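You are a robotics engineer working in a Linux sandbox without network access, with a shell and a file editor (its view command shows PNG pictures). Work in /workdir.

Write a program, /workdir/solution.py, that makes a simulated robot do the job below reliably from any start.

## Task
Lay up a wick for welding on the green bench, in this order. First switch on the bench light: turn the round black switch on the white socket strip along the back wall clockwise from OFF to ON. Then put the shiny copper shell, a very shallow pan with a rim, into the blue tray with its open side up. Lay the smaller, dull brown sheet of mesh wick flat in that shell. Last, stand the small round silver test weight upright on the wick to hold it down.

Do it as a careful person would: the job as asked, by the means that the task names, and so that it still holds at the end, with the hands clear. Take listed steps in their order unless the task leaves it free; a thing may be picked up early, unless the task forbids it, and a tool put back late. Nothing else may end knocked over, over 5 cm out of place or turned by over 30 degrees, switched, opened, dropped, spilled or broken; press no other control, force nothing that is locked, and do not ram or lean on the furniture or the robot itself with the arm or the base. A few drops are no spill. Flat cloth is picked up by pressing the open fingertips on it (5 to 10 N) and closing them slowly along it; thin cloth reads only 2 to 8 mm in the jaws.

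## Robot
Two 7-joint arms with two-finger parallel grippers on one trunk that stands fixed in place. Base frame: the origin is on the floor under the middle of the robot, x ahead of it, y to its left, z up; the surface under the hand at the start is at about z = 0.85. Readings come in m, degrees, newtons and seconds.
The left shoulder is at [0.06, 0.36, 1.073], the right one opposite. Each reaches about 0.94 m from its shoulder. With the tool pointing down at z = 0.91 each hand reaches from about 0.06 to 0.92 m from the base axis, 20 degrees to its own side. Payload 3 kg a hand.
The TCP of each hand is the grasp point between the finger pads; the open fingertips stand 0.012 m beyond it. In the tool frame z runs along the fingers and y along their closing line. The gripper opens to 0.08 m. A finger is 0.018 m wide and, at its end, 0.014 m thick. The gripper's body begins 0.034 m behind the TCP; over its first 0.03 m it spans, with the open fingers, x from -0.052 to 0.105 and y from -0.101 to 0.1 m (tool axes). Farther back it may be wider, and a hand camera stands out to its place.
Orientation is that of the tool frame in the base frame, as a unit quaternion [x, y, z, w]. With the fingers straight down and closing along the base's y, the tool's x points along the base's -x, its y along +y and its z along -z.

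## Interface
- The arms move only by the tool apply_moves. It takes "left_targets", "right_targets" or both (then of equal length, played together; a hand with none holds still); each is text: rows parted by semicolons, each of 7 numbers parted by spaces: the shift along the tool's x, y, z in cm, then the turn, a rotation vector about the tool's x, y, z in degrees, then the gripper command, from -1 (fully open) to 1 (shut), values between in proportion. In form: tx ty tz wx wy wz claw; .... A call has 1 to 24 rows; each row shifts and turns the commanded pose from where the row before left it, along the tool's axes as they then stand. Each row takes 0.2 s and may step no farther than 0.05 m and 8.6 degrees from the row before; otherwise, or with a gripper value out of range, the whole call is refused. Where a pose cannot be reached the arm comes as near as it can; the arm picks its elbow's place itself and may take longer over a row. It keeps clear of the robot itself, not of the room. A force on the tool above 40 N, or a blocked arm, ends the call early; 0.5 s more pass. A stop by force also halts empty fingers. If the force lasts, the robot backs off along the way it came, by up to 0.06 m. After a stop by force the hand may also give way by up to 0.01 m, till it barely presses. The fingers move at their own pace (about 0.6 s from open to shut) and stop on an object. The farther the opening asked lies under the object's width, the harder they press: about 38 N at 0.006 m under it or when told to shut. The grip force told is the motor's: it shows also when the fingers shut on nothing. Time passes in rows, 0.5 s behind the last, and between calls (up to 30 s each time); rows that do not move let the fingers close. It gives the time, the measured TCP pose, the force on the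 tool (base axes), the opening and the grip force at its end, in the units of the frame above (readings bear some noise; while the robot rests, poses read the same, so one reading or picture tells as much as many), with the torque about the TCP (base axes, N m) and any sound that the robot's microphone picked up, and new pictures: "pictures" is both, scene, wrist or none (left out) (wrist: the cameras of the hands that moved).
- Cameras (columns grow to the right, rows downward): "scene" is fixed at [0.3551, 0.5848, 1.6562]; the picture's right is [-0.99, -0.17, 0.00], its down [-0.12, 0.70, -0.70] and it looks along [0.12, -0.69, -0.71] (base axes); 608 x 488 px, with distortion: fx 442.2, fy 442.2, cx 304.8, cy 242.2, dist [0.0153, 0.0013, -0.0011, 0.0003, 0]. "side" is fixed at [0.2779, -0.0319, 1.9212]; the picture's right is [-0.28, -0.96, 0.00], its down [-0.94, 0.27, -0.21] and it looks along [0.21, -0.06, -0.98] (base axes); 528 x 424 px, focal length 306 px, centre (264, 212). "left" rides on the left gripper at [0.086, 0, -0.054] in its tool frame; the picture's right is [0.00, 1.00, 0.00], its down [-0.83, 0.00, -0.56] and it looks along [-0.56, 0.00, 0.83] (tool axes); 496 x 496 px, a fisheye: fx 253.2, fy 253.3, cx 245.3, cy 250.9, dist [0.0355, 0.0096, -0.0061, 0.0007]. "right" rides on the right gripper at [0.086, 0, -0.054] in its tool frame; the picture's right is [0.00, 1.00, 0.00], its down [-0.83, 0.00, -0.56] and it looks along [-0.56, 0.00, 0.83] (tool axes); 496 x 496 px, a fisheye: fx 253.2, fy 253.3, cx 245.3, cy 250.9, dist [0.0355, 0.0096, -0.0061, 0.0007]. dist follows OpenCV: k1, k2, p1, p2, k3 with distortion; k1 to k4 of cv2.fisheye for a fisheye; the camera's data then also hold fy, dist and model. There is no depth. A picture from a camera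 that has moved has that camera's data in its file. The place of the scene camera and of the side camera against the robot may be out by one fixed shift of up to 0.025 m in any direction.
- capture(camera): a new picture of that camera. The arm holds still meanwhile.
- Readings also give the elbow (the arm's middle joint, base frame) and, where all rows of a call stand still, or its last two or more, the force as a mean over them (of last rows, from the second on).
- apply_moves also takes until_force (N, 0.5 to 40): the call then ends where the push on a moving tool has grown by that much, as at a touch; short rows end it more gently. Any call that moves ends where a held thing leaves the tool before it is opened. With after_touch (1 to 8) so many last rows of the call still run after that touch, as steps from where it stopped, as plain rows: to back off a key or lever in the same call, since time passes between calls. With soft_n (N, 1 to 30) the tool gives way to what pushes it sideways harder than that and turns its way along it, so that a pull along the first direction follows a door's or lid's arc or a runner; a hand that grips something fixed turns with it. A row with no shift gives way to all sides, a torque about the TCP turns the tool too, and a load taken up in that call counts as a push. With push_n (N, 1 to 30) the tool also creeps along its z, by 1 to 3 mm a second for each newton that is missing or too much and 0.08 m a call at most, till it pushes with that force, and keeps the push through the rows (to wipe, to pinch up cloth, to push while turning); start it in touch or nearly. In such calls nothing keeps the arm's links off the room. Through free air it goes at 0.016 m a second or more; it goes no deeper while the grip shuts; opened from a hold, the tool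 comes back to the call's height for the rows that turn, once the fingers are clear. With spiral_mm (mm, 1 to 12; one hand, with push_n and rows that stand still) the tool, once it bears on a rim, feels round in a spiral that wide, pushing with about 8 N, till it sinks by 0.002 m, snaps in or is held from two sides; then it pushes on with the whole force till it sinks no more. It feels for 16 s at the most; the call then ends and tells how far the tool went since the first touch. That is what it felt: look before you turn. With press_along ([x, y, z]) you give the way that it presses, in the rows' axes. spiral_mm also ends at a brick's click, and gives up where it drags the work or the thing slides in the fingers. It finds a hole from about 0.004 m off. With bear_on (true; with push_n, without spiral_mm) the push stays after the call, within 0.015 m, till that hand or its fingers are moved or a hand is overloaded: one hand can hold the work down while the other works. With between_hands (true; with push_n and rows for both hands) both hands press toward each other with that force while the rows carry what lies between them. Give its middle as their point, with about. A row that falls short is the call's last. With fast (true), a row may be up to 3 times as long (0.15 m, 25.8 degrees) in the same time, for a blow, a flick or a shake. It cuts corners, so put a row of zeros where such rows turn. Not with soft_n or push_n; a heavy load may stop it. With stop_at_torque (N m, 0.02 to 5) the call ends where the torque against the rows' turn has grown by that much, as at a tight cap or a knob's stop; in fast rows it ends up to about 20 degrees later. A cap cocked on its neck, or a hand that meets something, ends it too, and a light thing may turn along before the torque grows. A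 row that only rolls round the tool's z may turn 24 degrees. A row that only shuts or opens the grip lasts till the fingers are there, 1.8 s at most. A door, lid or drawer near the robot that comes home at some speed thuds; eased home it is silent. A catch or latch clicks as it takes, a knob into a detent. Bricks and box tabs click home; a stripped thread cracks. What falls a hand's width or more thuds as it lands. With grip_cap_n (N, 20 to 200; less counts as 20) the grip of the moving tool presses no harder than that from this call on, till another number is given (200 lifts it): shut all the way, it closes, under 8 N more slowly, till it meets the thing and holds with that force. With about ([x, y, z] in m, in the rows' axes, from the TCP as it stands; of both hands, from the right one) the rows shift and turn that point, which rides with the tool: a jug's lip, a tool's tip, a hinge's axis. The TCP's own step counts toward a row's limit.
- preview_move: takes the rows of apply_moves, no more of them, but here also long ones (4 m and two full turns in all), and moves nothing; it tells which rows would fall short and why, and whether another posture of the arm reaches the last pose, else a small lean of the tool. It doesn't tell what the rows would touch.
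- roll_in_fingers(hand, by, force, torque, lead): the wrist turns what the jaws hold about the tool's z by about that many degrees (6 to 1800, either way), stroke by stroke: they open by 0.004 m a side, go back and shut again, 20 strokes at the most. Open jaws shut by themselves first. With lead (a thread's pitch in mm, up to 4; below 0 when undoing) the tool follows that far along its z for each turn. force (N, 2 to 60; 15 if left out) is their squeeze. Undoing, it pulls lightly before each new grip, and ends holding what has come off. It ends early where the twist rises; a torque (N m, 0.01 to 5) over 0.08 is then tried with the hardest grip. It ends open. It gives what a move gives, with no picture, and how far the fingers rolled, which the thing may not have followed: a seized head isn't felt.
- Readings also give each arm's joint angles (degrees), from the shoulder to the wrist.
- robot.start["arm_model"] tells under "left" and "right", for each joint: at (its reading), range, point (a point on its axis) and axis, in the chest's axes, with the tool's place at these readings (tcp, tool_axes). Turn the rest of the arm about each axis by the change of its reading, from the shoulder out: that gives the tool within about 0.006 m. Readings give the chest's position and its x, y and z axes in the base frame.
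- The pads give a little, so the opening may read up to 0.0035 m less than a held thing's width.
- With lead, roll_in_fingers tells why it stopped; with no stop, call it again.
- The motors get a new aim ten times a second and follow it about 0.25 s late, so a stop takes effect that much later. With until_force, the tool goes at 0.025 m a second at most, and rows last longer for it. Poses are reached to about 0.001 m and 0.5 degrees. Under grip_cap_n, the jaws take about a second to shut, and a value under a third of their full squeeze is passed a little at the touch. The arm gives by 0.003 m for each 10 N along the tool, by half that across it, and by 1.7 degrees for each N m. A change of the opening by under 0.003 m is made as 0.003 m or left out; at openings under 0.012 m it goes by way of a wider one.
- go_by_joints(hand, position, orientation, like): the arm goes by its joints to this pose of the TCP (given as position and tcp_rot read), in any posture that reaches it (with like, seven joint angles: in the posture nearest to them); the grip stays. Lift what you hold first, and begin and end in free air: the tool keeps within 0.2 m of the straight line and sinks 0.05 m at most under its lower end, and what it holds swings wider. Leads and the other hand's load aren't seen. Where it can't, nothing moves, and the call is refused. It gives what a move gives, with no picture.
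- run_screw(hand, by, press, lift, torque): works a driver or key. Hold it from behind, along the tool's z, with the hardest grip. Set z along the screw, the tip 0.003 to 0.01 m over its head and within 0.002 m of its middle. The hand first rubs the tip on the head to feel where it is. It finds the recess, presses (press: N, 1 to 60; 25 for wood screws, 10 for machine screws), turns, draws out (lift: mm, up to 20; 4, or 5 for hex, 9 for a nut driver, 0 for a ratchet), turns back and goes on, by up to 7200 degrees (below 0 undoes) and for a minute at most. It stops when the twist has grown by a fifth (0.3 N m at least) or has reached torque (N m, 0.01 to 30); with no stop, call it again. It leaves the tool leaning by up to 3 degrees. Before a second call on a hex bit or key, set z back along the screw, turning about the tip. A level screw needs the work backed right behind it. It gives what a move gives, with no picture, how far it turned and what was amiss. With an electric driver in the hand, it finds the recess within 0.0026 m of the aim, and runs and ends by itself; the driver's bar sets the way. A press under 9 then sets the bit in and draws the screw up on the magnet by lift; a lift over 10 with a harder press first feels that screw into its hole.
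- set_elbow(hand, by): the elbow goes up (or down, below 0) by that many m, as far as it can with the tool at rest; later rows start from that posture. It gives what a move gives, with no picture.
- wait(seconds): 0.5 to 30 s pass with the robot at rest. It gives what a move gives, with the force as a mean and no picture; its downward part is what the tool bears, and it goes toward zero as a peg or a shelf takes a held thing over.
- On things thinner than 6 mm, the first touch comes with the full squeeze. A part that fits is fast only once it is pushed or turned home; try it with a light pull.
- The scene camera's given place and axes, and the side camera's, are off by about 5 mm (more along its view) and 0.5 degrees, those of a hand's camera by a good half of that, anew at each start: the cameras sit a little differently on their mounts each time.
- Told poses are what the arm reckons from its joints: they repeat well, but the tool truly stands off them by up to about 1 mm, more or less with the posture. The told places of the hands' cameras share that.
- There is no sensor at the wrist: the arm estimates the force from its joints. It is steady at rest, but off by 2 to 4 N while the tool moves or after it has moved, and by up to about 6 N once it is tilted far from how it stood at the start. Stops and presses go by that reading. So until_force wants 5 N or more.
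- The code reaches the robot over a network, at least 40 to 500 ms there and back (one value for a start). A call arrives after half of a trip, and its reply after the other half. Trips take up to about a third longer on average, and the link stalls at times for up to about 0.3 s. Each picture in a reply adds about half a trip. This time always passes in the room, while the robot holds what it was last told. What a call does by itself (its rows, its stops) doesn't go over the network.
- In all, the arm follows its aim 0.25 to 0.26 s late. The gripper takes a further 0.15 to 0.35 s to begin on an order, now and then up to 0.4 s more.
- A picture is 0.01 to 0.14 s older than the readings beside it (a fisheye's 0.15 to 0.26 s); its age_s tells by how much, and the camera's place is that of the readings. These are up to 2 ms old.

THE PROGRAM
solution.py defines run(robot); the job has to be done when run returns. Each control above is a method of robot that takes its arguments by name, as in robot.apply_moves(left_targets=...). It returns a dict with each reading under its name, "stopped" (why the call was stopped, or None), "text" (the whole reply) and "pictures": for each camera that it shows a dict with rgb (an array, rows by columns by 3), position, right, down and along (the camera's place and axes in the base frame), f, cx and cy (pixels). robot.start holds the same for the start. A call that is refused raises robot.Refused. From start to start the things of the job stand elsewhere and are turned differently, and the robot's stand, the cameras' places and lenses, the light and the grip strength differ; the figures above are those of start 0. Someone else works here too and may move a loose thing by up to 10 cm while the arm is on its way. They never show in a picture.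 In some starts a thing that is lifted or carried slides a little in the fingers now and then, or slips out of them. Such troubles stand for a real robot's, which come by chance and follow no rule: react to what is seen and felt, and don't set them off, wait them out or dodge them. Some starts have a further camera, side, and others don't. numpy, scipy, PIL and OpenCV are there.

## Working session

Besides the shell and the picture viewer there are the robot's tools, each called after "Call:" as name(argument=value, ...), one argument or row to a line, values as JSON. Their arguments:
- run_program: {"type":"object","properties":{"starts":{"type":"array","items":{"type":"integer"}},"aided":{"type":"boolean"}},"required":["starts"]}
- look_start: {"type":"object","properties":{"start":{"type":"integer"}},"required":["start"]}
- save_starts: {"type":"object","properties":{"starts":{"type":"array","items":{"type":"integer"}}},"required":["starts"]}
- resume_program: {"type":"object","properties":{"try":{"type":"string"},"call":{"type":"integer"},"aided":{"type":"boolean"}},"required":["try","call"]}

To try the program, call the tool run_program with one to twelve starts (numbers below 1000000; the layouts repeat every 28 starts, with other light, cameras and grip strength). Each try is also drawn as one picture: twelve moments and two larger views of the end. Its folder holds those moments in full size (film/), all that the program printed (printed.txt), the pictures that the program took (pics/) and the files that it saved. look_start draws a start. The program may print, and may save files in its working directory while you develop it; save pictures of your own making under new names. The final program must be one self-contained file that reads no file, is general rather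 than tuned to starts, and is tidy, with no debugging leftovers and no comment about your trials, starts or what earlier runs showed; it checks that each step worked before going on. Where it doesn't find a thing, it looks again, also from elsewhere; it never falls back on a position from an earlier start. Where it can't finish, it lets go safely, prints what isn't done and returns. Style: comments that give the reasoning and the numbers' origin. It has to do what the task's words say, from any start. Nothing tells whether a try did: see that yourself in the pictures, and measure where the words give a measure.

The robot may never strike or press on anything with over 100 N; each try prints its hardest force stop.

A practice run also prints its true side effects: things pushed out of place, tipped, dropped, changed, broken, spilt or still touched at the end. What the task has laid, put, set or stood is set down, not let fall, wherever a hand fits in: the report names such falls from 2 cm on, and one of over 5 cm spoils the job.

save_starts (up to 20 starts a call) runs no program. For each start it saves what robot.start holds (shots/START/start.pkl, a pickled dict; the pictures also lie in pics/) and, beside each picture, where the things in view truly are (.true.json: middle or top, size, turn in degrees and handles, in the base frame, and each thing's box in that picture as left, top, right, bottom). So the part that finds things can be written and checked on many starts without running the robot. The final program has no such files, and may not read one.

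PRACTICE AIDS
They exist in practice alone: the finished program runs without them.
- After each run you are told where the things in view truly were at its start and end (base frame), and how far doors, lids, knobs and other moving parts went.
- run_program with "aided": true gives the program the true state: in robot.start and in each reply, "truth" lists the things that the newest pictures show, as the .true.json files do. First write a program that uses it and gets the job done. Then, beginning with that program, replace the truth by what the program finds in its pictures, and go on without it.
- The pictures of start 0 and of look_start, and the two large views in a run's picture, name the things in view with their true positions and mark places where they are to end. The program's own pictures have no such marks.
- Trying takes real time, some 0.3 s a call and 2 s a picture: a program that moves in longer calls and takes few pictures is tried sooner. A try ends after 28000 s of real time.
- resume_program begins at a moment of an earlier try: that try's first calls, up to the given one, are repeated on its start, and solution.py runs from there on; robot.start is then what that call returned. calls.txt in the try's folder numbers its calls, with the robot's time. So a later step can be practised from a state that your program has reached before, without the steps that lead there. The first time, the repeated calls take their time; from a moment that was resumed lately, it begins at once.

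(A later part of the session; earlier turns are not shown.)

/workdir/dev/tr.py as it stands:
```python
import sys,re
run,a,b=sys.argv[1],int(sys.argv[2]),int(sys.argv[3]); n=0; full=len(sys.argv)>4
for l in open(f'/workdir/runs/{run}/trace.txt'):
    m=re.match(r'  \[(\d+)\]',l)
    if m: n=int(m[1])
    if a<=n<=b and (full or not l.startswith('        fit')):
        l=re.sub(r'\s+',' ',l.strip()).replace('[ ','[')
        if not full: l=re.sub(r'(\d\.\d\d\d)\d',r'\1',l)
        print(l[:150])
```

```bash
cd /workdir; for r in 8 14 19; do echo == $r; grep -n -B7 ">> With the weight: the weight slipped" runs/026_start$r/trace.txt | grep "left the tool\|w0.0[0-3]" | sed 's/  */ /g' | cut -c1-150 | head -8; done; echo; for r in 8 14 19 23; do grep -B2 "isn't where" runs/026_start$r/trace.txt | grep "find\|confirm" | sed 's/  */ /g'| cut -c1-120 | head -5; done; echo; grep "update_on_shell" runs/026_start19/trace.txt | sed 's/  */ /g'
```

```text
== 8
182- [112] 192 apply r [ 0.4423 -0.0314 0.8746] F[0 1 2] w0.0295 q[ 46 12 -5 137 2 31 -36]
183- [113] 194 apply r [0.468 0.0135 0.9096] F[0 1 3] w0.0161 q[ 50 14 -7 126 3 40 -37] stopped in row 8 (right hand): the held thing left the tool; t
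184- [114] 195 apply r [0.468 0.0133 0.9096] F[0 1 3] w0.0391 q[ 50 14 -7 126 3 40 -37]
477- [287] 462 apply l [ 0.4069 -0.0318 0.9099] F[ 0 -1 0] w0.0319 q[ 38 10 11 133 -3 37 104] stopped in row 6 (left hand): the held thing left the to
== 14
462- [278] 537 apply l [ 0.4053 -0.1301 0.8702] F[-2 1 0] w0.0292 q[ 54 25 1 117 -1 38 10]
463- [279] 540 apply l [0.455 0.0475 0.9101] F[ 0 -1 -1] w0.0170 q[ 41 7 -3 136 1 37 -8] stopped in row 10 (left hand): the held thing left the tool; 
464- [280] 542 apply l [0.4549 0.0478 0.91 ] F[0 0 0] w0.0390 q[ 41 7 -3 136 1 37 -7]
== 19
315- [199] 319 apply l [0.4349 0.0071 0.8743] F[-1 0 2] w0.0297 q[ 33 13 10 135 -4 32 -44]
316- [200] 321 apply l [0.4585 0.0181 0.9104] F[0 0 0] w0.0173 q[ 31 10 9 132 -2 38 -48] stopped in row 6 (left hand): the held thing left the tool; t
317- [201] 322 apply l [0.4587 0.0186 0.9104] F[0 0 0] w0.0394 q[ 31 10 9 132 -2 38 -48]

 find weight 0.90 [ 0.4242 -0.057 0.854 ] 246.0 err [ 1.2 -3. ] z6.0 y84.0 tilt90 LYING
 find weight 0.90 [ 0.4649 -0.0342 0.854 ] 324.0 err [ 2.9 -3.2] z1.0 y-88.0 tilt90 LYING
 find weight 0.88 [0.5252 0.1299 0.854 ] 258.0 err [ 2.2 -3.1] z4.0 y83.0 tilt90 LYING
 find wick 0.98 [ 0.3232 -0.0436 0.85 ] 7.3 err [-0.8 -0.6] z0.0 y-0.7 tilt0 
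 find weight 0.63 [0.714 0.0327 0.85 ] 0.0 err [-8. 6.7] z4.0 y-48.0 tilt90 
 find shell 0.96 [ 0.2986 -0.2388 0.85 ] 48.8 err [0.6 0.2] z0.0 y-0.2 tilt0 
 find weight 0.88 [ 0.4532 -0.0078 0.8588] 276.0 err [ 1.2 -0.8] z8.8 y84.0 tilt90 LYING
 find weight 0.19
 find weight 0.46
 find weight 0.39

 update_on_shell True [ 2. -0.5 3.5] err [-2.1 1.1] z0.5 y0.2 tilt0 
 update_on_shell False 
 update_on_shell False 
 update_on_shell False 
 update_on_shell False 
 update_on_shell True [ 2. -0. 3.5] err [-0.9 -1.4] z0.5 y0.3 tilt0 
 update_on_shell False 
 update_on_shell False 
 update_on_shell False 
 update_on_shell False 
 update_on_shell False 
 update_on_shell False 
 update_on_shell False 
```

```bash
cd /workdir; python dev/tr.py 026_start8 56 78 | grep -v "confirm tray\|go_by" | tail -34
```

```text
[56] 105 apply r [0.316 0.063 0.862] F[0 2 5] w0.016 q[53 12 6 139 -2 29 -30]
>> With the wick: the wick isn't under the fingertips
[57] 106 apply r [0.316 0.063 0.882] F[0 0 4] w0.016 q[53 9 6 139 -2 32 -30]
[58] 107 apply r [0.315 0.063 0.934] F[1 3 3] w0.016 q[52 3 7 138 0 39 -31]
[59] 109 apply r [0.316 0.123 0.934] F[0 1 2] w0.080 q[54 11 8 127 -2 43 -26]
[60] 109 apply r [0.316 0.123 0.934] F[0 2 2] w0.080 q[54 11 8 127 -2 43 -26]
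confirm shell True err [-0.4 0. ] z0.0 y-0.5 tilt0
find wick 0.96 [0.316 0.144 0.85 ] 168.0 err [-0.9 -0.2] z0.0 y0.0 tilt0
next_action ##### step wick: wick None
[61] 111 apply r [0.316 0.124 1.100] F[0 3 2] w0.080 q[52 -1 10 116 0 66 -28]
[64] 119 apply l [0.315 0.145 0.962 ] F[-1 -1 1] w0.069 q[38 -29 2 165 2 44 27]
[65] 120 apply l [0.315 0.145 0.962] F[-1 -1 1] w0.069 q[38 -29 2 165 2 44 27]
find wick 0.98 [0.316 0.144 0.85 ] 167.6 err [-0.3 -0.1] z0.0 y-0.4 tilt0
[66] 121 apply l [0.316 0.144 0.962] F[-2 -1 1] w0.069 q[38 -29 2 165 2 44 26]
[67] 122 apply l [0.316 0.144 0.901] F[0 0 1] w0.069 q[38 -18 3 167 2 30 26]
[68] 123 apply l [0.316 0.144 0.902] F[0 0 1] w0.069 q[38 -18 3 167 2 30 26]
find wick 0.97 [0.317 0.144 0.85 ] 167.6 err [0.1 -0.3] z0.0 y-0.4 tilt0
[69] 125 apply l [0.317 0.144 0.869] F[0 0 2] w0.069 q[37 -11 3 168 2 23 26]
[70] 126 apply l [0.317 0.144 0.869] F[0 0 1] w0.069 q[37 -11 3 168 2 23 26]
find wick 0.98 [0.317 0.144 0.85 ] 167.7 err [0.3 -0.3] z0.0 y-0.3 tilt0
[71] 128 apply l [0.316 0.144 0.862] F[-1 0 1] w0.069 q[37 -9 3 168 2 21 26] stopped in row 11 (left hand): the force on the tool changed by as much a
[72] 129 apply l [0.317 0.144 0.862] F[-1 0 1] w0.069 q[37 -9 3 168 2 21 26]
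find wick 0.93 [0.317 0.144 0.85 ] 167.7 err [0.3 -0.5] z0.0 y-0.3 tilt0
[73] 131 apply l [0.317 0.144 0.862] F[0 0 0] w0.055 q[37 -9 3 168 2 21 26]
[74] 134 apply l [0.467 0.013 0.901] F[-1 1 0] w0.055 q[36 12 4 130 -1 38 29]
[75] 135 apply l [0.467 0.013 0.901] F[-1 1 -1] w0.055 q[36 12 4 130 -1 37 29]
confirm shell True err [0.1 -0.2] z0.0 y-1.2 tilt0
aim [0.4 0. -12. ]
[76] 138 apply l [0.466 0.012 0.869] F[0 1 2] w0.055 q[36 16 4 131 -2 33 29] stopped in row 14 (left hand): the force on the tool changed by as much a
[77] 139 apply l [0.466 0.012 0.869] F[-1 1 2] w0.066 q[36 16 4 131 -2 33 29]
[78] 141 apply l [0.466 0.013 0.889] F[0 0 -1] w0.066 q[36 14 4 131 -2 36 29]
```

```bash
cd /workdir; ls; ls src dev | head -150; wc -l src/*.py; cat dev/build.sh
```

```text
dev
pics
runs
shots
solution.py
src
src_v1
src_v2
src_v3
start0
dev:
__pycache__
build.sh
coll.py
coll2.py
ds.pkl
ds.py
e1.py
e2.py
e3.py
e4.py
e5.py
e6.py
geo.py
grips.py
held.py
held2.py
lay.pkl
lib0.py
log.py
m.png
m1.png
m_left.png
m_right.png
m_scene.png
m_side.png
mkds.py
mont.py
moved.py
mp.py
off.py
prog.py
sub.py
summ.py
t1.py
t10.py
t11.py
t12.py
t13.py
t14.py
t15.py
t16.py
t17.py
t18.py
t19.py
t2.py
t20.py
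t21.py
t22.py
t23.py
t23b.py
t24.py
t25.py
t26.py
t27.py
t28.py
t29.py
t3.py
t30.py
t31.py
t32.py
t4.py
t40.py
t41.py
t42.py
t43.py
t44.py
t45.py
t46.py
t47.py
t48.py
t49.py
t5.py
t50.py
t51.py
t52.py
t53.py
t54.py
t55.py
t56.py
t6.py
t7.py
t8.py
t9.py
tr.py
tr.sh
up.pkl
why.sh
wrap.py
x_drop.py
x_grip.py
x_grip2.py
x_grip3.py
x_grip4.py
x_lean.py
x_slide.py
x_tip.py
x_topple.py

src:
a_head.py
b_view.py
c_knob.py
d_things.py
e_arm.py
f_switch.py
g_bench.py
h_job.py
z_collect.py
z_dbg.py
   43 src/a_head.py
   83 src/b_view.py
   69 src/c_knob.py
  278 src/d_things.py
  197 src/e_arm.py
   88 src/f_switch.py
  193 src/g_bench.py
  453 src/h_job.py
   16 src/z_collect.py
   30 src/z_dbg.py
 1450 total
cd /workdir; cat src/[a-y]_*.py $1 dev/wrap.py > solution.py; cat src/[a-y]_*.py > dev/prog.py
```

```bash
cd /workdir; cat src/a_head.py src/b_view.py
```

```text
"""Lay up a wick for welding: light on, shell into the tray, wick into the shell, weight on the wick.

Everything is found with the two wrist cameras. Each thing is measured again right before it is gripped or
covered, and each step is checked in a new picture before the next one begins. Lengths are in metres, angles
in degrees, places in the robot's base frame.
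"""
import itertools
from dataclasses import dataclass, replace

import cv2
import numpy as np
from scipy import ndimage
from scipy.optimize import least_squares
from scipy.spatial.transform import Rotation

BENCH = 0.850  # height of the bench top
TIP = 0.012  # the fingertips stand this far beyond the TCP
OPEN = 0.080  # full opening of the jaws
UP = np.array([0.0, 0.0, 1.0])


class Trouble(Exception):
    """A step has gone wrong, or can't be done as planned."""


def turn(axis, degrees):
    return Rotation.from_euler(axis, degrees, degrees=True).as_matrix()


def stance(yaw, pitch=90.0, roll=0.0):
    """Tool axes with the fingers `pitch` below the level, heading `yaw`, rolled clockwise by `roll`."""
    return turn("z", yaw) @ turn("y", pitch - 90) @ np.diag([-1.0, 1.0, -1.0]) @ turn("z", roll)


def wrap(degrees, period=360.0):
    return (degrees + period / 2) % period - period / 2


def disc(radius):
    span = np.arange(-int(radius), int(radius) + 1)
    return (np.hypot(*np.meshgrid(span, span)) <= radius).astype(np.uint8)


# ---------------------------------------------------------------------------------------------- pictures

# Outline of one black finger pad with the jaws fully open, in pixels from the picture's centre, for a camera
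# that sits exactly as drawn. The other pad is its mirror image. The pads' middles are 0.09 m apart.
PAD_OUTLINE = np.array([(116.4, 66.9), (95.8, 69.1), (93.4, 73.6), (94.0, 77.4), (90.0, 82.1), (88.8, 87.6),
                        (89.2, 95.4), (90.6, 100.1), (94.6, 104.1), (93.1, 109.4), (97.1, 121.0), (114.5, 119.5),
                        (129.5, 95.2), (119.4, 70.4)])
PAD_MIDDLE = np.array([107.0, 94.0])
PAD_SPAN = 0.09
GRIPPER_BODY = np.s_[455:480, 200:300]  # plain grey, at the bottom of every wrist picture


class View:
    """One picture of a wrist camera, with its fisheye model."""

    def __init__(self, picture, mount_error=(0, 0, 0)):
        self.rgb = picture["rgb"].astype(np.float32)
        self.axes = np.array([picture["right"], picture["down"], picture["along"]], float).T
        self.origin = picture["position"] + self.axes @ mount_error
        self.focal = np.array([picture["f"], picture["fy"]])
        self.centre = np.array([picture["cx"], picture["cy"]])
        self.lens = [*picture["dist"][::-1], 1.0]

    def project(self, points):
        local = (points - self.origin) @ self.axes
        off_axis = np.linalg.norm(local[..., :2], axis=-1) + 1e-12
        angle = np.arctan2(off_axis, local[..., 2])
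        scale = angle * np.polyval(self.lens, angle ** 2) / off_axis
        return local[..., :2] * scale[..., None] * self.focal + self.centre

    def ray(self, pixel):
        flat = (pixel - self.centre) / self.focal
        angle = bent = np.linalg.norm(flat) + 1e-12
        for _ in range(6):
            angle = bent / np.polyval(self.lens, angle ** 2)
        return self.axes @ np.append(flat / bent * np.sin(angle), np.cos(angle))

    def sample(self, image, points):
        """The values of an image of this view at a grid of points in the room."""
        pixels = self.project(points).astype(np.float32)
        return cv2.remap(image, pixels, None, cv2.INTER_LINEAR, borderValue=np.nan)

    def tints(self):
        """Red and blue against green, as logarithms: shade leaves them alone, a colour cast only shifts them."""
        level = np.log(cv2.GaussianBlur(self.rgb, (0, 0), 0.6) + 8)
        return level[..., [0, 2]] - level[..., [1]]

    def lightness(self):
        """From 0 for the black pads to 1 for anything half as bright as the gripper's body."""
        grey = self.rgb.mean(axis=2)
        return np.clip((grey / np.median(grey[GRIPPER_BODY]) - 0.2) / 0.3, 0, 1).astype(np.float32)

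    def find_mount_error(self, lightness):
        """How far the camera sits off its told place, in its own axes, judged by where the open pads appear."""
        zoom, half, search = 4, 34, 24  # the search covers 10 mm, about four times the usual error
        pad = np.zeros((2 * half * zoom + 1,) * 2, np.uint8)
        cv2.fillPoly(pad, [np.round((PAD_OUTLINE - PAD_MIDDLE + half) * zoom).astype(np.int32)], 1)
        inner = pad - cv2.erode(pad, disc(4 * zoom))
        outer = cv2.dilate(pad, disc(4 * zoom)) - pad
        template = (outer / outer.sum() - inner / inner.sum()).astype(np.float32)
        span = np.arange(-(half + search) * zoom, (half + search) * zoom + 1) / zoom
        size = 1.0  # of the pads in this picture, known after the first round
        for _ in range(2):
            told, seen = [], []
            for mirror in ([-1, 1], [1, 1]):
                grid = self.centre + mirror * (PAD_MIDDLE + size * np.stack(np.meshgrid(span, span), axis=-1))
                patch = cv2.remap(lightness, grid.astype(np.float32), None, cv2.INTER_LINEAR)
                best = cv2.minMaxLoc(cv2.matchTemplate(patch, template, cv2.TM_CCORR))[3]
                for rays, offset in ((told, 0), (seen, size * (np.array(best) / zoom - search))):
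                    ray = self.ray(self.centre + mirror * (PAD_MIDDLE + offset)) @ self.axes
                    rays.append(ray / ray[2])
            told, seen = ((a + b) / 2 * PAD_SPAN / (b[0] - a[0]) for a, b in (told, seen))
            size = np.linalg.norm(told) / np.linalg.norm(seen)
        return told - seen


def crossing(lines):
    """The point nearest to all lines (origin, direction), and how far the farthest of them passes from it."""
    across = [np.eye(3) - np.outer(direction, direction) for _, direction in lines]
    point = np.linalg.lstsq(sum(across), sum(a @ origin for a, (origin, _) in zip(across, lines)), rcond=None)[0]
    return point, max(np.linalg.norm(a @ (point - origin)) for a, (origin, _) in zip(across, lines))
```

```bash
cd /workdir; cat src/d_things.py
```

```text
# ---------------------------------------------------------------------------------------------- the things, seen

@dataclass(frozen=True, eq=False)
class Thing:
    """A loose thing as a box. `place` is the middle of its underside, `yaw` the heading of its long side."""
    name: str
    colour: str
    length: float
    width: float
    height: float
    brim: float = 0.0  # height of the edge that makes its outline
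    corner: float = 0.0  # radius of its upright edges
    place: np.ndarray = None
    yaw: float = 0.0

    @property
    def axes(self):
        return turn("z", self.yaw)

    @property
    def toppled(self):
        return self.name == "weight" and self.length > self.height

    @property
    def span(self):
        """Its size along y; for a held thing, that is from jaw to jaw."""
        return abs(self.axes[1, :2]) @ [self.length, self.width]

    def outside(self, points):
        """How far points lie outside its footprint; negative inside."""
        beyond = np.abs((points - self.place) @ self.axes[:, :2]) - [self.length / 2, self.width / 2] + self.corner
        return np.linalg.norm(np.maximum(beyond, 0), axis=-1) + np.minimum(beyond.max(axis=-1), 0) - self.corner

    def distance(self, points):
        """How far points lie beside or above it; negative inside."""
        beside, above = self.outside(points), points[..., 2] - self.place[2] - self.height
        return np.hypot(np.maximum(beside, 0), np.maximum(above, 0)) + np.minimum(np.maximum(beside, above), 0)

    def outline(self):
        """Points round its underside."""
        along = np.linspace(-1, 1, 9)
        ring = [(a, b, 0) for end in (-1, 1) for t in along for a, b in ((end, t), (t, end))]
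        return self.place + (np.array(ring) * [self.length / 2, self.width / 2, 0]) @ self.axes.T


# Shell and wick both range from dark brown to white glare with the light, so their sizes tell them apart.
SHELL = Thing("shell", "copper", 0.090, 0.070, 0.0035, brim=0.0013)
WICK = Thing("wick", "copper", 0.076, 0.056, 0.0013, brim=0.0013)
TRAY = Thing("tray", "blue", 0.220, 0.160, 0.028, brim=0.025)
WEIGHT = Thing("weight", "grey", 0.029, 0.029, 0.044, corner=0.0145)
TOPPLED = Thing("weight", "grey", 0.044, 0.029, 0.029)  # the weight on its side, heading from foot to knob
TRAY_FLOOR = BENCH + 0.004
TRAY_WALL = 0.006
SHELL_RIM = 0.003
PILLAR_PITCH = np.array([0.0145, 0.0176])  # of the 5 by 3 pillars in the shell, which the wick rests on
WEIGHT_PARTS = [(0, 0.030, 0.0145), (0.028, 0.040, 0.004), (0.038, 0.044, 0.0102)]  # body, neck, knob: from, to, radius
WEIGHT_DISCS = [(0.044, 0.0102), (0.027, 0.0145)]  # height and radius of the knob's top and the body's shoulder


def box_corners(low, high):
    return np.array(list(itertools.product(*zip(low, high))))


class BenchView(View):
    """A view of the bench, with a map for each colour: 1 where it is, 0 where not, NaN where the hand hides it."""

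    def __init__(self, picture, arm):
        super().__init__(picture, arm.mount_error)
        if arm.tints is None:  # the camera's first view of the bench, from high up, gives its colour cast
            tints, middle = self.tints(), plan_grid((0.3, -0.3), (0.55, 0.2), 0.005, BENCH)
            arm.tints = np.median(tints[GRIPPER_BODY], axis=(0, 1)), np.nanmedian(self.sample(tints, middle), axis=(0, 1))
        grey, mat = arm.tints
        self.shade = np.log(self.rgb.mean(axis=2) + 8)
        self.red, blue = np.moveaxis(self.tints() - grey, 2, 0)
        self.green = grey[0] - mat[0]  # about 0.33; copper lies about 0.45 to the other side of grey
        white = self.rgb[..., :2].min(axis=2) > 240  # glare on either metal
        maps = {"copper": np.maximum(0.5 + (self.red - 0.03) / 0.3, white),
                "blue": 0.5 + (blue - 0.22) / 0.25,
                "grey": np.maximum(np.minimum(2 + 2.5 * self.red / self.green, 2.5 - 8 * np.maximum(self.red, blue)), white)}
        hidden = self.hidden_by(arm)
        self.maps = {name: np.where(hidden, np.nan, np.clip(m, 0, 1)).astype(np.float32) for name, m in maps.items()}

    def hidden_by(self, arm):
        """The pixels taken up by the fingers, the gripper's body and the black outside the lens's circle."""
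        hidden = np.ones(self.rgb.shape[:2], np.uint8)
        cv2.circle(hidden, np.round(self.centre).astype(int).tolist(), 272, 0, -1)
        gap = arm.width / 2
        parts = [box_corners([-0.010, gap - 0.001, -0.012], [0.011, gap + 0.016, 0.013]),
                 np.vstack([box_corners([-0.011, gap + 0.004, -0.012], [0.012, gap + 0.018, -0.008]),
                            box_corners([-0.011, gap + 0.010, -0.036], [0.015, gap + 0.040, -0.026])])]
        for part, mirror in itertools.product(parts, ([1, 1, 1], [1, -1, 1])):
            pixels = self.project(arm.position + (part * mirror) @ arm.axes.T)
            cv2.fillConvexPoly(hidden, cv2.convexHull(np.round(pixels).astype(np.int32)), 1)
        across = np.linspace(-0.2, 0.2, 41)
        edge = self.project(arm.position + np.outer(across, arm.axes[:, 1]) + arm.axes @ [0.026, 0, -0.035])
        cv2.fillPoly(hidden, [np.round([*edge, (700, 700), (-200, 700)]).astype(np.int32)], 1)
        return hidden > 0

    def shows(self, thing):
        """Whether the whole top of a thing is in view."""
        return not np.isnan(self.sample(self.maps["grey"], thing.outline()[None] + thing.height * UP)).any()

    def hide(self, thing):
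        """Counts what a held thing covers as hidden."""
        corners = self.project(np.vstack([thing.outline(), thing.outline() + thing.height * UP]))
        cover = cv2.fillConvexPoly(np.zeros(self.rgb.shape[:2], np.uint8), cv2.convexHull(corners.astype(np.int32)), 1)
        for values in self.maps.values():
            values[cv2.dilate(cover, disc(5)) > 0] = np.nan


def plan_grid(low, high, step, height):
    x, y = np.meshgrid(np.arange(low[0], high[0], step), np.arange(low[1], high[1], step))
    return np.stack([x, y, np.full_like(x, height)], axis=-1)


def band(depth, inner, outer):
    """Template that answers 1 to a colour that fills `inner` inside an outline and none of `outer` outside it."""
    inside, outside = (-inner[1] < depth) & (depth < -inner[0]), (outer[0] < depth) & (depth < outer[1])
    return (inside / inside.sum() - outside / outside.sum()).astype(np.float32)


def search_outline(view, kind, low, high, foot, allowed):
    """The pose between the corners `low` and `high` that fits a flat box best, with its score of up to 1."""
    step = 0.002 if kind.length < 0.1 else 0.004
    reach = np.hypot(kind.length, kind.width) / 2 + 5 * step
    grid = plan_grid(np.subtract(low, reach), np.add(high, reach), step, foot + 0.7 * kind.brim)
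    seen = np.nan_to_num(view.sample(view.maps[kind.colour], grid), nan=0.5)
    span = np.arange(-int(reach / step), int(reach / step) + 1) * step
    x, y = np.meshgrid(span, span)
    barred = ~allowed(grid)
    best, best_score = None, -np.inf
    for yaw in range(0, 180, 5):
        cos, sin = np.cos(np.radians(yaw)), np.sin(np.radians(yaw))
        depth = np.maximum(abs(x * cos + y * sin) - kind.length / 2, abs(y * cos - x * sin) - kind.width / 2) / step
        score = cv2.filter2D(seen, -1, band(depth, (0.5, 3), (1, 3.5)), borderType=cv2.BORDER_REPLICATE) - barred
        cell = np.unravel_index(score.argmax(), score.shape)
        if score[cell] > best_score:
            best, best_score = replace(kind, place=np.append(grid[cell][:2], foot), yaw=float(yaw)), score[cell]
    return best, best_score


def fit_outline(view, guess, slack):
    """Fits a flat box to its colour's edges, which may be `slack` off. Gives it and the share of each side seen.

    The sides come in the order +x, -x, +y, -y of the box.
    """
    half = np.array([guess.length, guess.width, 0]) / 2
    normals = np.repeat([[1.0, 0, 0], [-1, 0, 0], [0, 1, 0], [0, -1, 0]], 20, axis=0)
    tangents = np.cross(UP, normals)
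    spots = normals * half + tangents * (half - 0.008) * np.tile(np.linspace(-1, 1, 20), 4)[:, None]  # not the corners
    pixel = 1000 * np.linalg.norm(guess.place - view.origin) / view.focal[0]  # its size there, in mm
    # How firmly x, y, z (mm) and yaw are held to the guess. The height may give a little, since from close by
    # the box's size tells its distance better than the camera's told place does.
    stiffness = np.array([0.05, 0.05, 3 * pixel, 0.05])

    def posed(change):
        return replace(guess, place=guess.place + change[:3] / 1000, yaw=guess.yaw + change[3])

    thing, change = guess, np.zeros(4)
    for reach in (slack, slack / 2, slack / 3):
        outward = normals @ thing.axes.T
        # A wall that faces the camera ends the outline at its foot, any other at its top.
        faces_camera = np.sum((view.origin - thing.place - spots @ thing.axes.T) * outward, axis=1) > 0
        rim = spots + np.outer(~faces_camera, UP * thing.brim)
        offsets = np.linspace(-reach, reach, 41)
        probes = (thing.place + rim @ thing.axes.T)[:, None] + offsets[:, None] * outward[:, None]
        level = view.sample(view.maps[thing.colour], probes) - 0.5
        falls = (level[:, :-1] > 0) & (level[:, 1:] <= 0)
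        found = np.flatnonzero(falls.any(axis=1))
        if len(found) < 12:
            return guess, np.zeros(4)
        index = np.where(falls, np.abs(offsets[:-1]), np.inf).argmin(axis=1)[found]
        share = level[found, index] / (level[found, index] - level[found, index + 1])
        sights = probes[found, index] + share[:, None] * (probes[found, index + 1] - probes[found, index]) - view.origin

        def misses(change):  # between each line of sight and its side; the colours bleed out by half a pixel
            trial = posed(change)
            across = np.cross(sights, tangents[found] @ trial.axes.T)
            gaps = np.sum((trial.place + rim[found] @ trial.axes.T - view.origin) * across, axis=1)
            return 1000 * gaps / np.linalg.norm(across, axis=1) + pixel / 2

        change = least_squares(lambda c: np.append(np.arcsinh(2 * misses(c) / pixel) * pixel / 2, stiffness * c), change).x
        thing = posed(change)
    agree = found[np.abs(misses(change)) < 0.5 + 1.2 * pixel]
    return posed(change * [1, 1, 0, 1]), np.bincount(agree // 20, minlength=4) / 20


def shows_pillars(view, shell):
    """Whether the shell lies bare and open side up: the pillars' places are then 3 to 7 times as rough as the rest."""
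    spots = plan_grid((-0.036, -0.026), (0.036, 0.026), 0.0005, shell.height)
    shade = view.sample(view.shade, shell.place + spots @ shell.axes.T)
    rough = np.abs(cv2.GaussianBlur(shade, (0, 0), 1.6) - cv2.GaussianBlur(shade, (0, 0), 3.2))
    to_pillar = np.linalg.norm(wrap(spots[..., :2], PILLAR_PITCH), axis=-1)
    return np.median(rough[to_pillar < 0.002]) > 2 * np.median(rough[to_pillar > 0.006])


def search_on_shell(view, shell):
    """The likeliest pose of the wick on or against the shell, and the share of it that sticks out.

    Both have one colour. So the wick is where faint straight edges run round a smooth field, which takes in
    whatever copper there is outside the shell.
    """
    step, half, margin = 0.0005, 280, 100
    span = np.arange(-half, half + 1) * step
    grid = shell.place + (np.dstack([*np.meshgrid(span, span)]) @ shell.axes[:, :2].T + (SHELL.height + WICK.height) * UP)
    copper = view.sample(view.maps["copper"], grid)
    layers = np.dstack([cv2.medianBlur(np.nan_to_num(view.sample(view.shade, grid)), 5),  # without the mesh's holes
                        np.nan_to_num(2 * copper - 1) * (shell.outside(grid) > 0.0015),
                        cv2.dilate(np.isnan(copper).astype(np.float32), disc(4))])
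    size, best = [round(WICK.width / step), round(WICK.length / step)], (-np.inf,)
    for yaw in range(-90, 90, 2):
        turned = cv2.warpAffine(layers, cv2.getRotationMatrix2D((half, half), yaw, 1), layers.shape[:2])
        shade, excess, hidden = cv2.split(turned)
        excess, sides = cv2.blur(excess, size[::-1]), []
        for axis in (0, 1):
            slope = np.abs(ndimage.uniform_filter1d(ndimage.gaussian_filter1d(shade, 1.2, axis, order=1), 15, 1 - axis))
            edge = np.where(hidden > 0, 0.2, slope / (slope + 0.025))  # a strong edge counts little more than a faint one
            edge = ndimage.uniform_filter1d(edge, size[1 - axis] - 6, 1 - axis)
            field = ndimage.uniform_filter1d(edge, 9, axis)  # taken 2 to 6 mm inside the edge
            sides += [np.roll(edge, way * size[axis] // 2, axis) - np.roll(field, way * (size[axis] // 2 - 8), axis)
                      for way in (-1, 1)]
        score = (2 * excess + np.mean(sides, axis=0) + 0.5 * np.min(sides, axis=0))[margin:-margin, margin:-margin]
        row, column = np.add(np.unravel_index(score.argmax(), score.shape), margin)
        best = max(best, (score.max(), shell.yaw + yaw, span[column], span[row], excess[row, column]))
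    _, yaw, x, y, excess = best
    return replace(WICK, place=shell.place + turn("z", yaw) @ [x, y, 0], yaw=yaw), excess


def steel(view, grid):
    """Where a level grid of 1 mm shows steel. Glare makes the mat grey too, so it must stand out from the 7 cm around."""
    odd = 0
    for layer in (view.red / view.green / 0.6, view.shade / 0.45, view.maps["grey"]):
        coded = np.clip(60 + 14 * np.nan_to_num(view.sample(layer.astype(np.float32), grid)), 0, 255).astype(np.uint8)
        odd = np.hypot(odd, (coded.astype(np.float32) - cv2.medianBlur(coded, 71)) / 14)
    return np.nan_to_num(view.sample(view.maps["grey"], grid) * np.minimum(odd, 1), nan=0.2)


def search_upright(view, low, high, foot, allowed):
    """The likeliest place of the upright weight, with its score of up to 1.

    Its sides mirror whatever it stands on. Only the top of its knob and its shoulder look grey.
    """
    distance, score = np.hypot(*np.mgrid[-22:23, -22:23]), 0  # in mm
    for (height, radius), inner, outer, share in zip(WEIGHT_DISCS, (11, 4), ((5.5, 10), (0.5, 4.5)), (0.6, 0.4)):
        grid = plan_grid(np.subtract(low, 0.03), np.add(high, 0.03), 0.001, foot + height)
        score += share * cv2.filter2D(steel(view, grid), -1, band(distance - 1000 * radius, (0.5, inner), outer))
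    score -= ~allowed(grid)
    cell = np.unravel_index(score.argmax(), score.shape)
    return replace(WEIGHT, place=np.append(grid[cell][:2], foot)), score[cell]


def outside_toppled(offsets, yaw):
    """How far points lie outside the toppled weight's outline, in mm; `offsets` are taken from its middle."""
    along, across, _ = np.moveaxis(offsets @ turn("z", yaw) + [TOPPLED.length / 2, 0, 0], -1, 0)
    return 1000 * np.min([np.max([start - along, along - end, abs(across) - radius], axis=0)
                          for start, end, radius in WEIGHT_PARTS], axis=0)


def search_weight(view, low, high, foot, allowed):
    """The likeliest pose of the weight, upright or toppled, with its score of up to 1."""
    upright, score = search_upright(view, low, high, foot, allowed)  # this answers to a toppled one too
    grid = plan_grid(upright.place - 0.065, upright.place + 0.065, 0.001, foot + TOPPLED.height / 2)
    seen, offsets, fits = steel(view, grid), plan_grid((-0.034, -0.034), (0.0345, 0.0345), 0.001, 0), []
    for yaw in range(0, 360, 6):
        fit = cv2.matchTemplate(seen, band(outside_toppled(offsets, yaw), (0.5, 8), (0.5, 6)), cv2.TM_CCORR)
        fits.append((fit.max(), yaw, *np.add(np.unravel_index(fit.argmax(), fit.shape), 34)))
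    fit, yaw, row, column = max(fits)
    toppled = replace(TOPPLED, place=np.append(grid[row, column, :2], foot), yaw=float(yaw))
    # Seen at a slant, the two discs of the upright weight make much the same shape. So what decides is whether
    # there is steel where only the toppled one would have it.
    sights = (grid - view.origin) / np.linalg.norm(grid - view.origin, axis=-1, keepdims=True)
    telling = outside_toppled(grid - toppled.place, yaw) < -1
    for height, radius in WEIGHT_DISCS:
        telling &= np.linalg.norm(np.cross(sights, upright.place + height * UP - view.origin), axis=-1) > radius + 0.001
    lies = fit > max(0.55, score - 0.1) and seen[telling].sum() > 0.7 * telling.sum() + 10
    return (toppled, fit) if lies else (upright, score)
```

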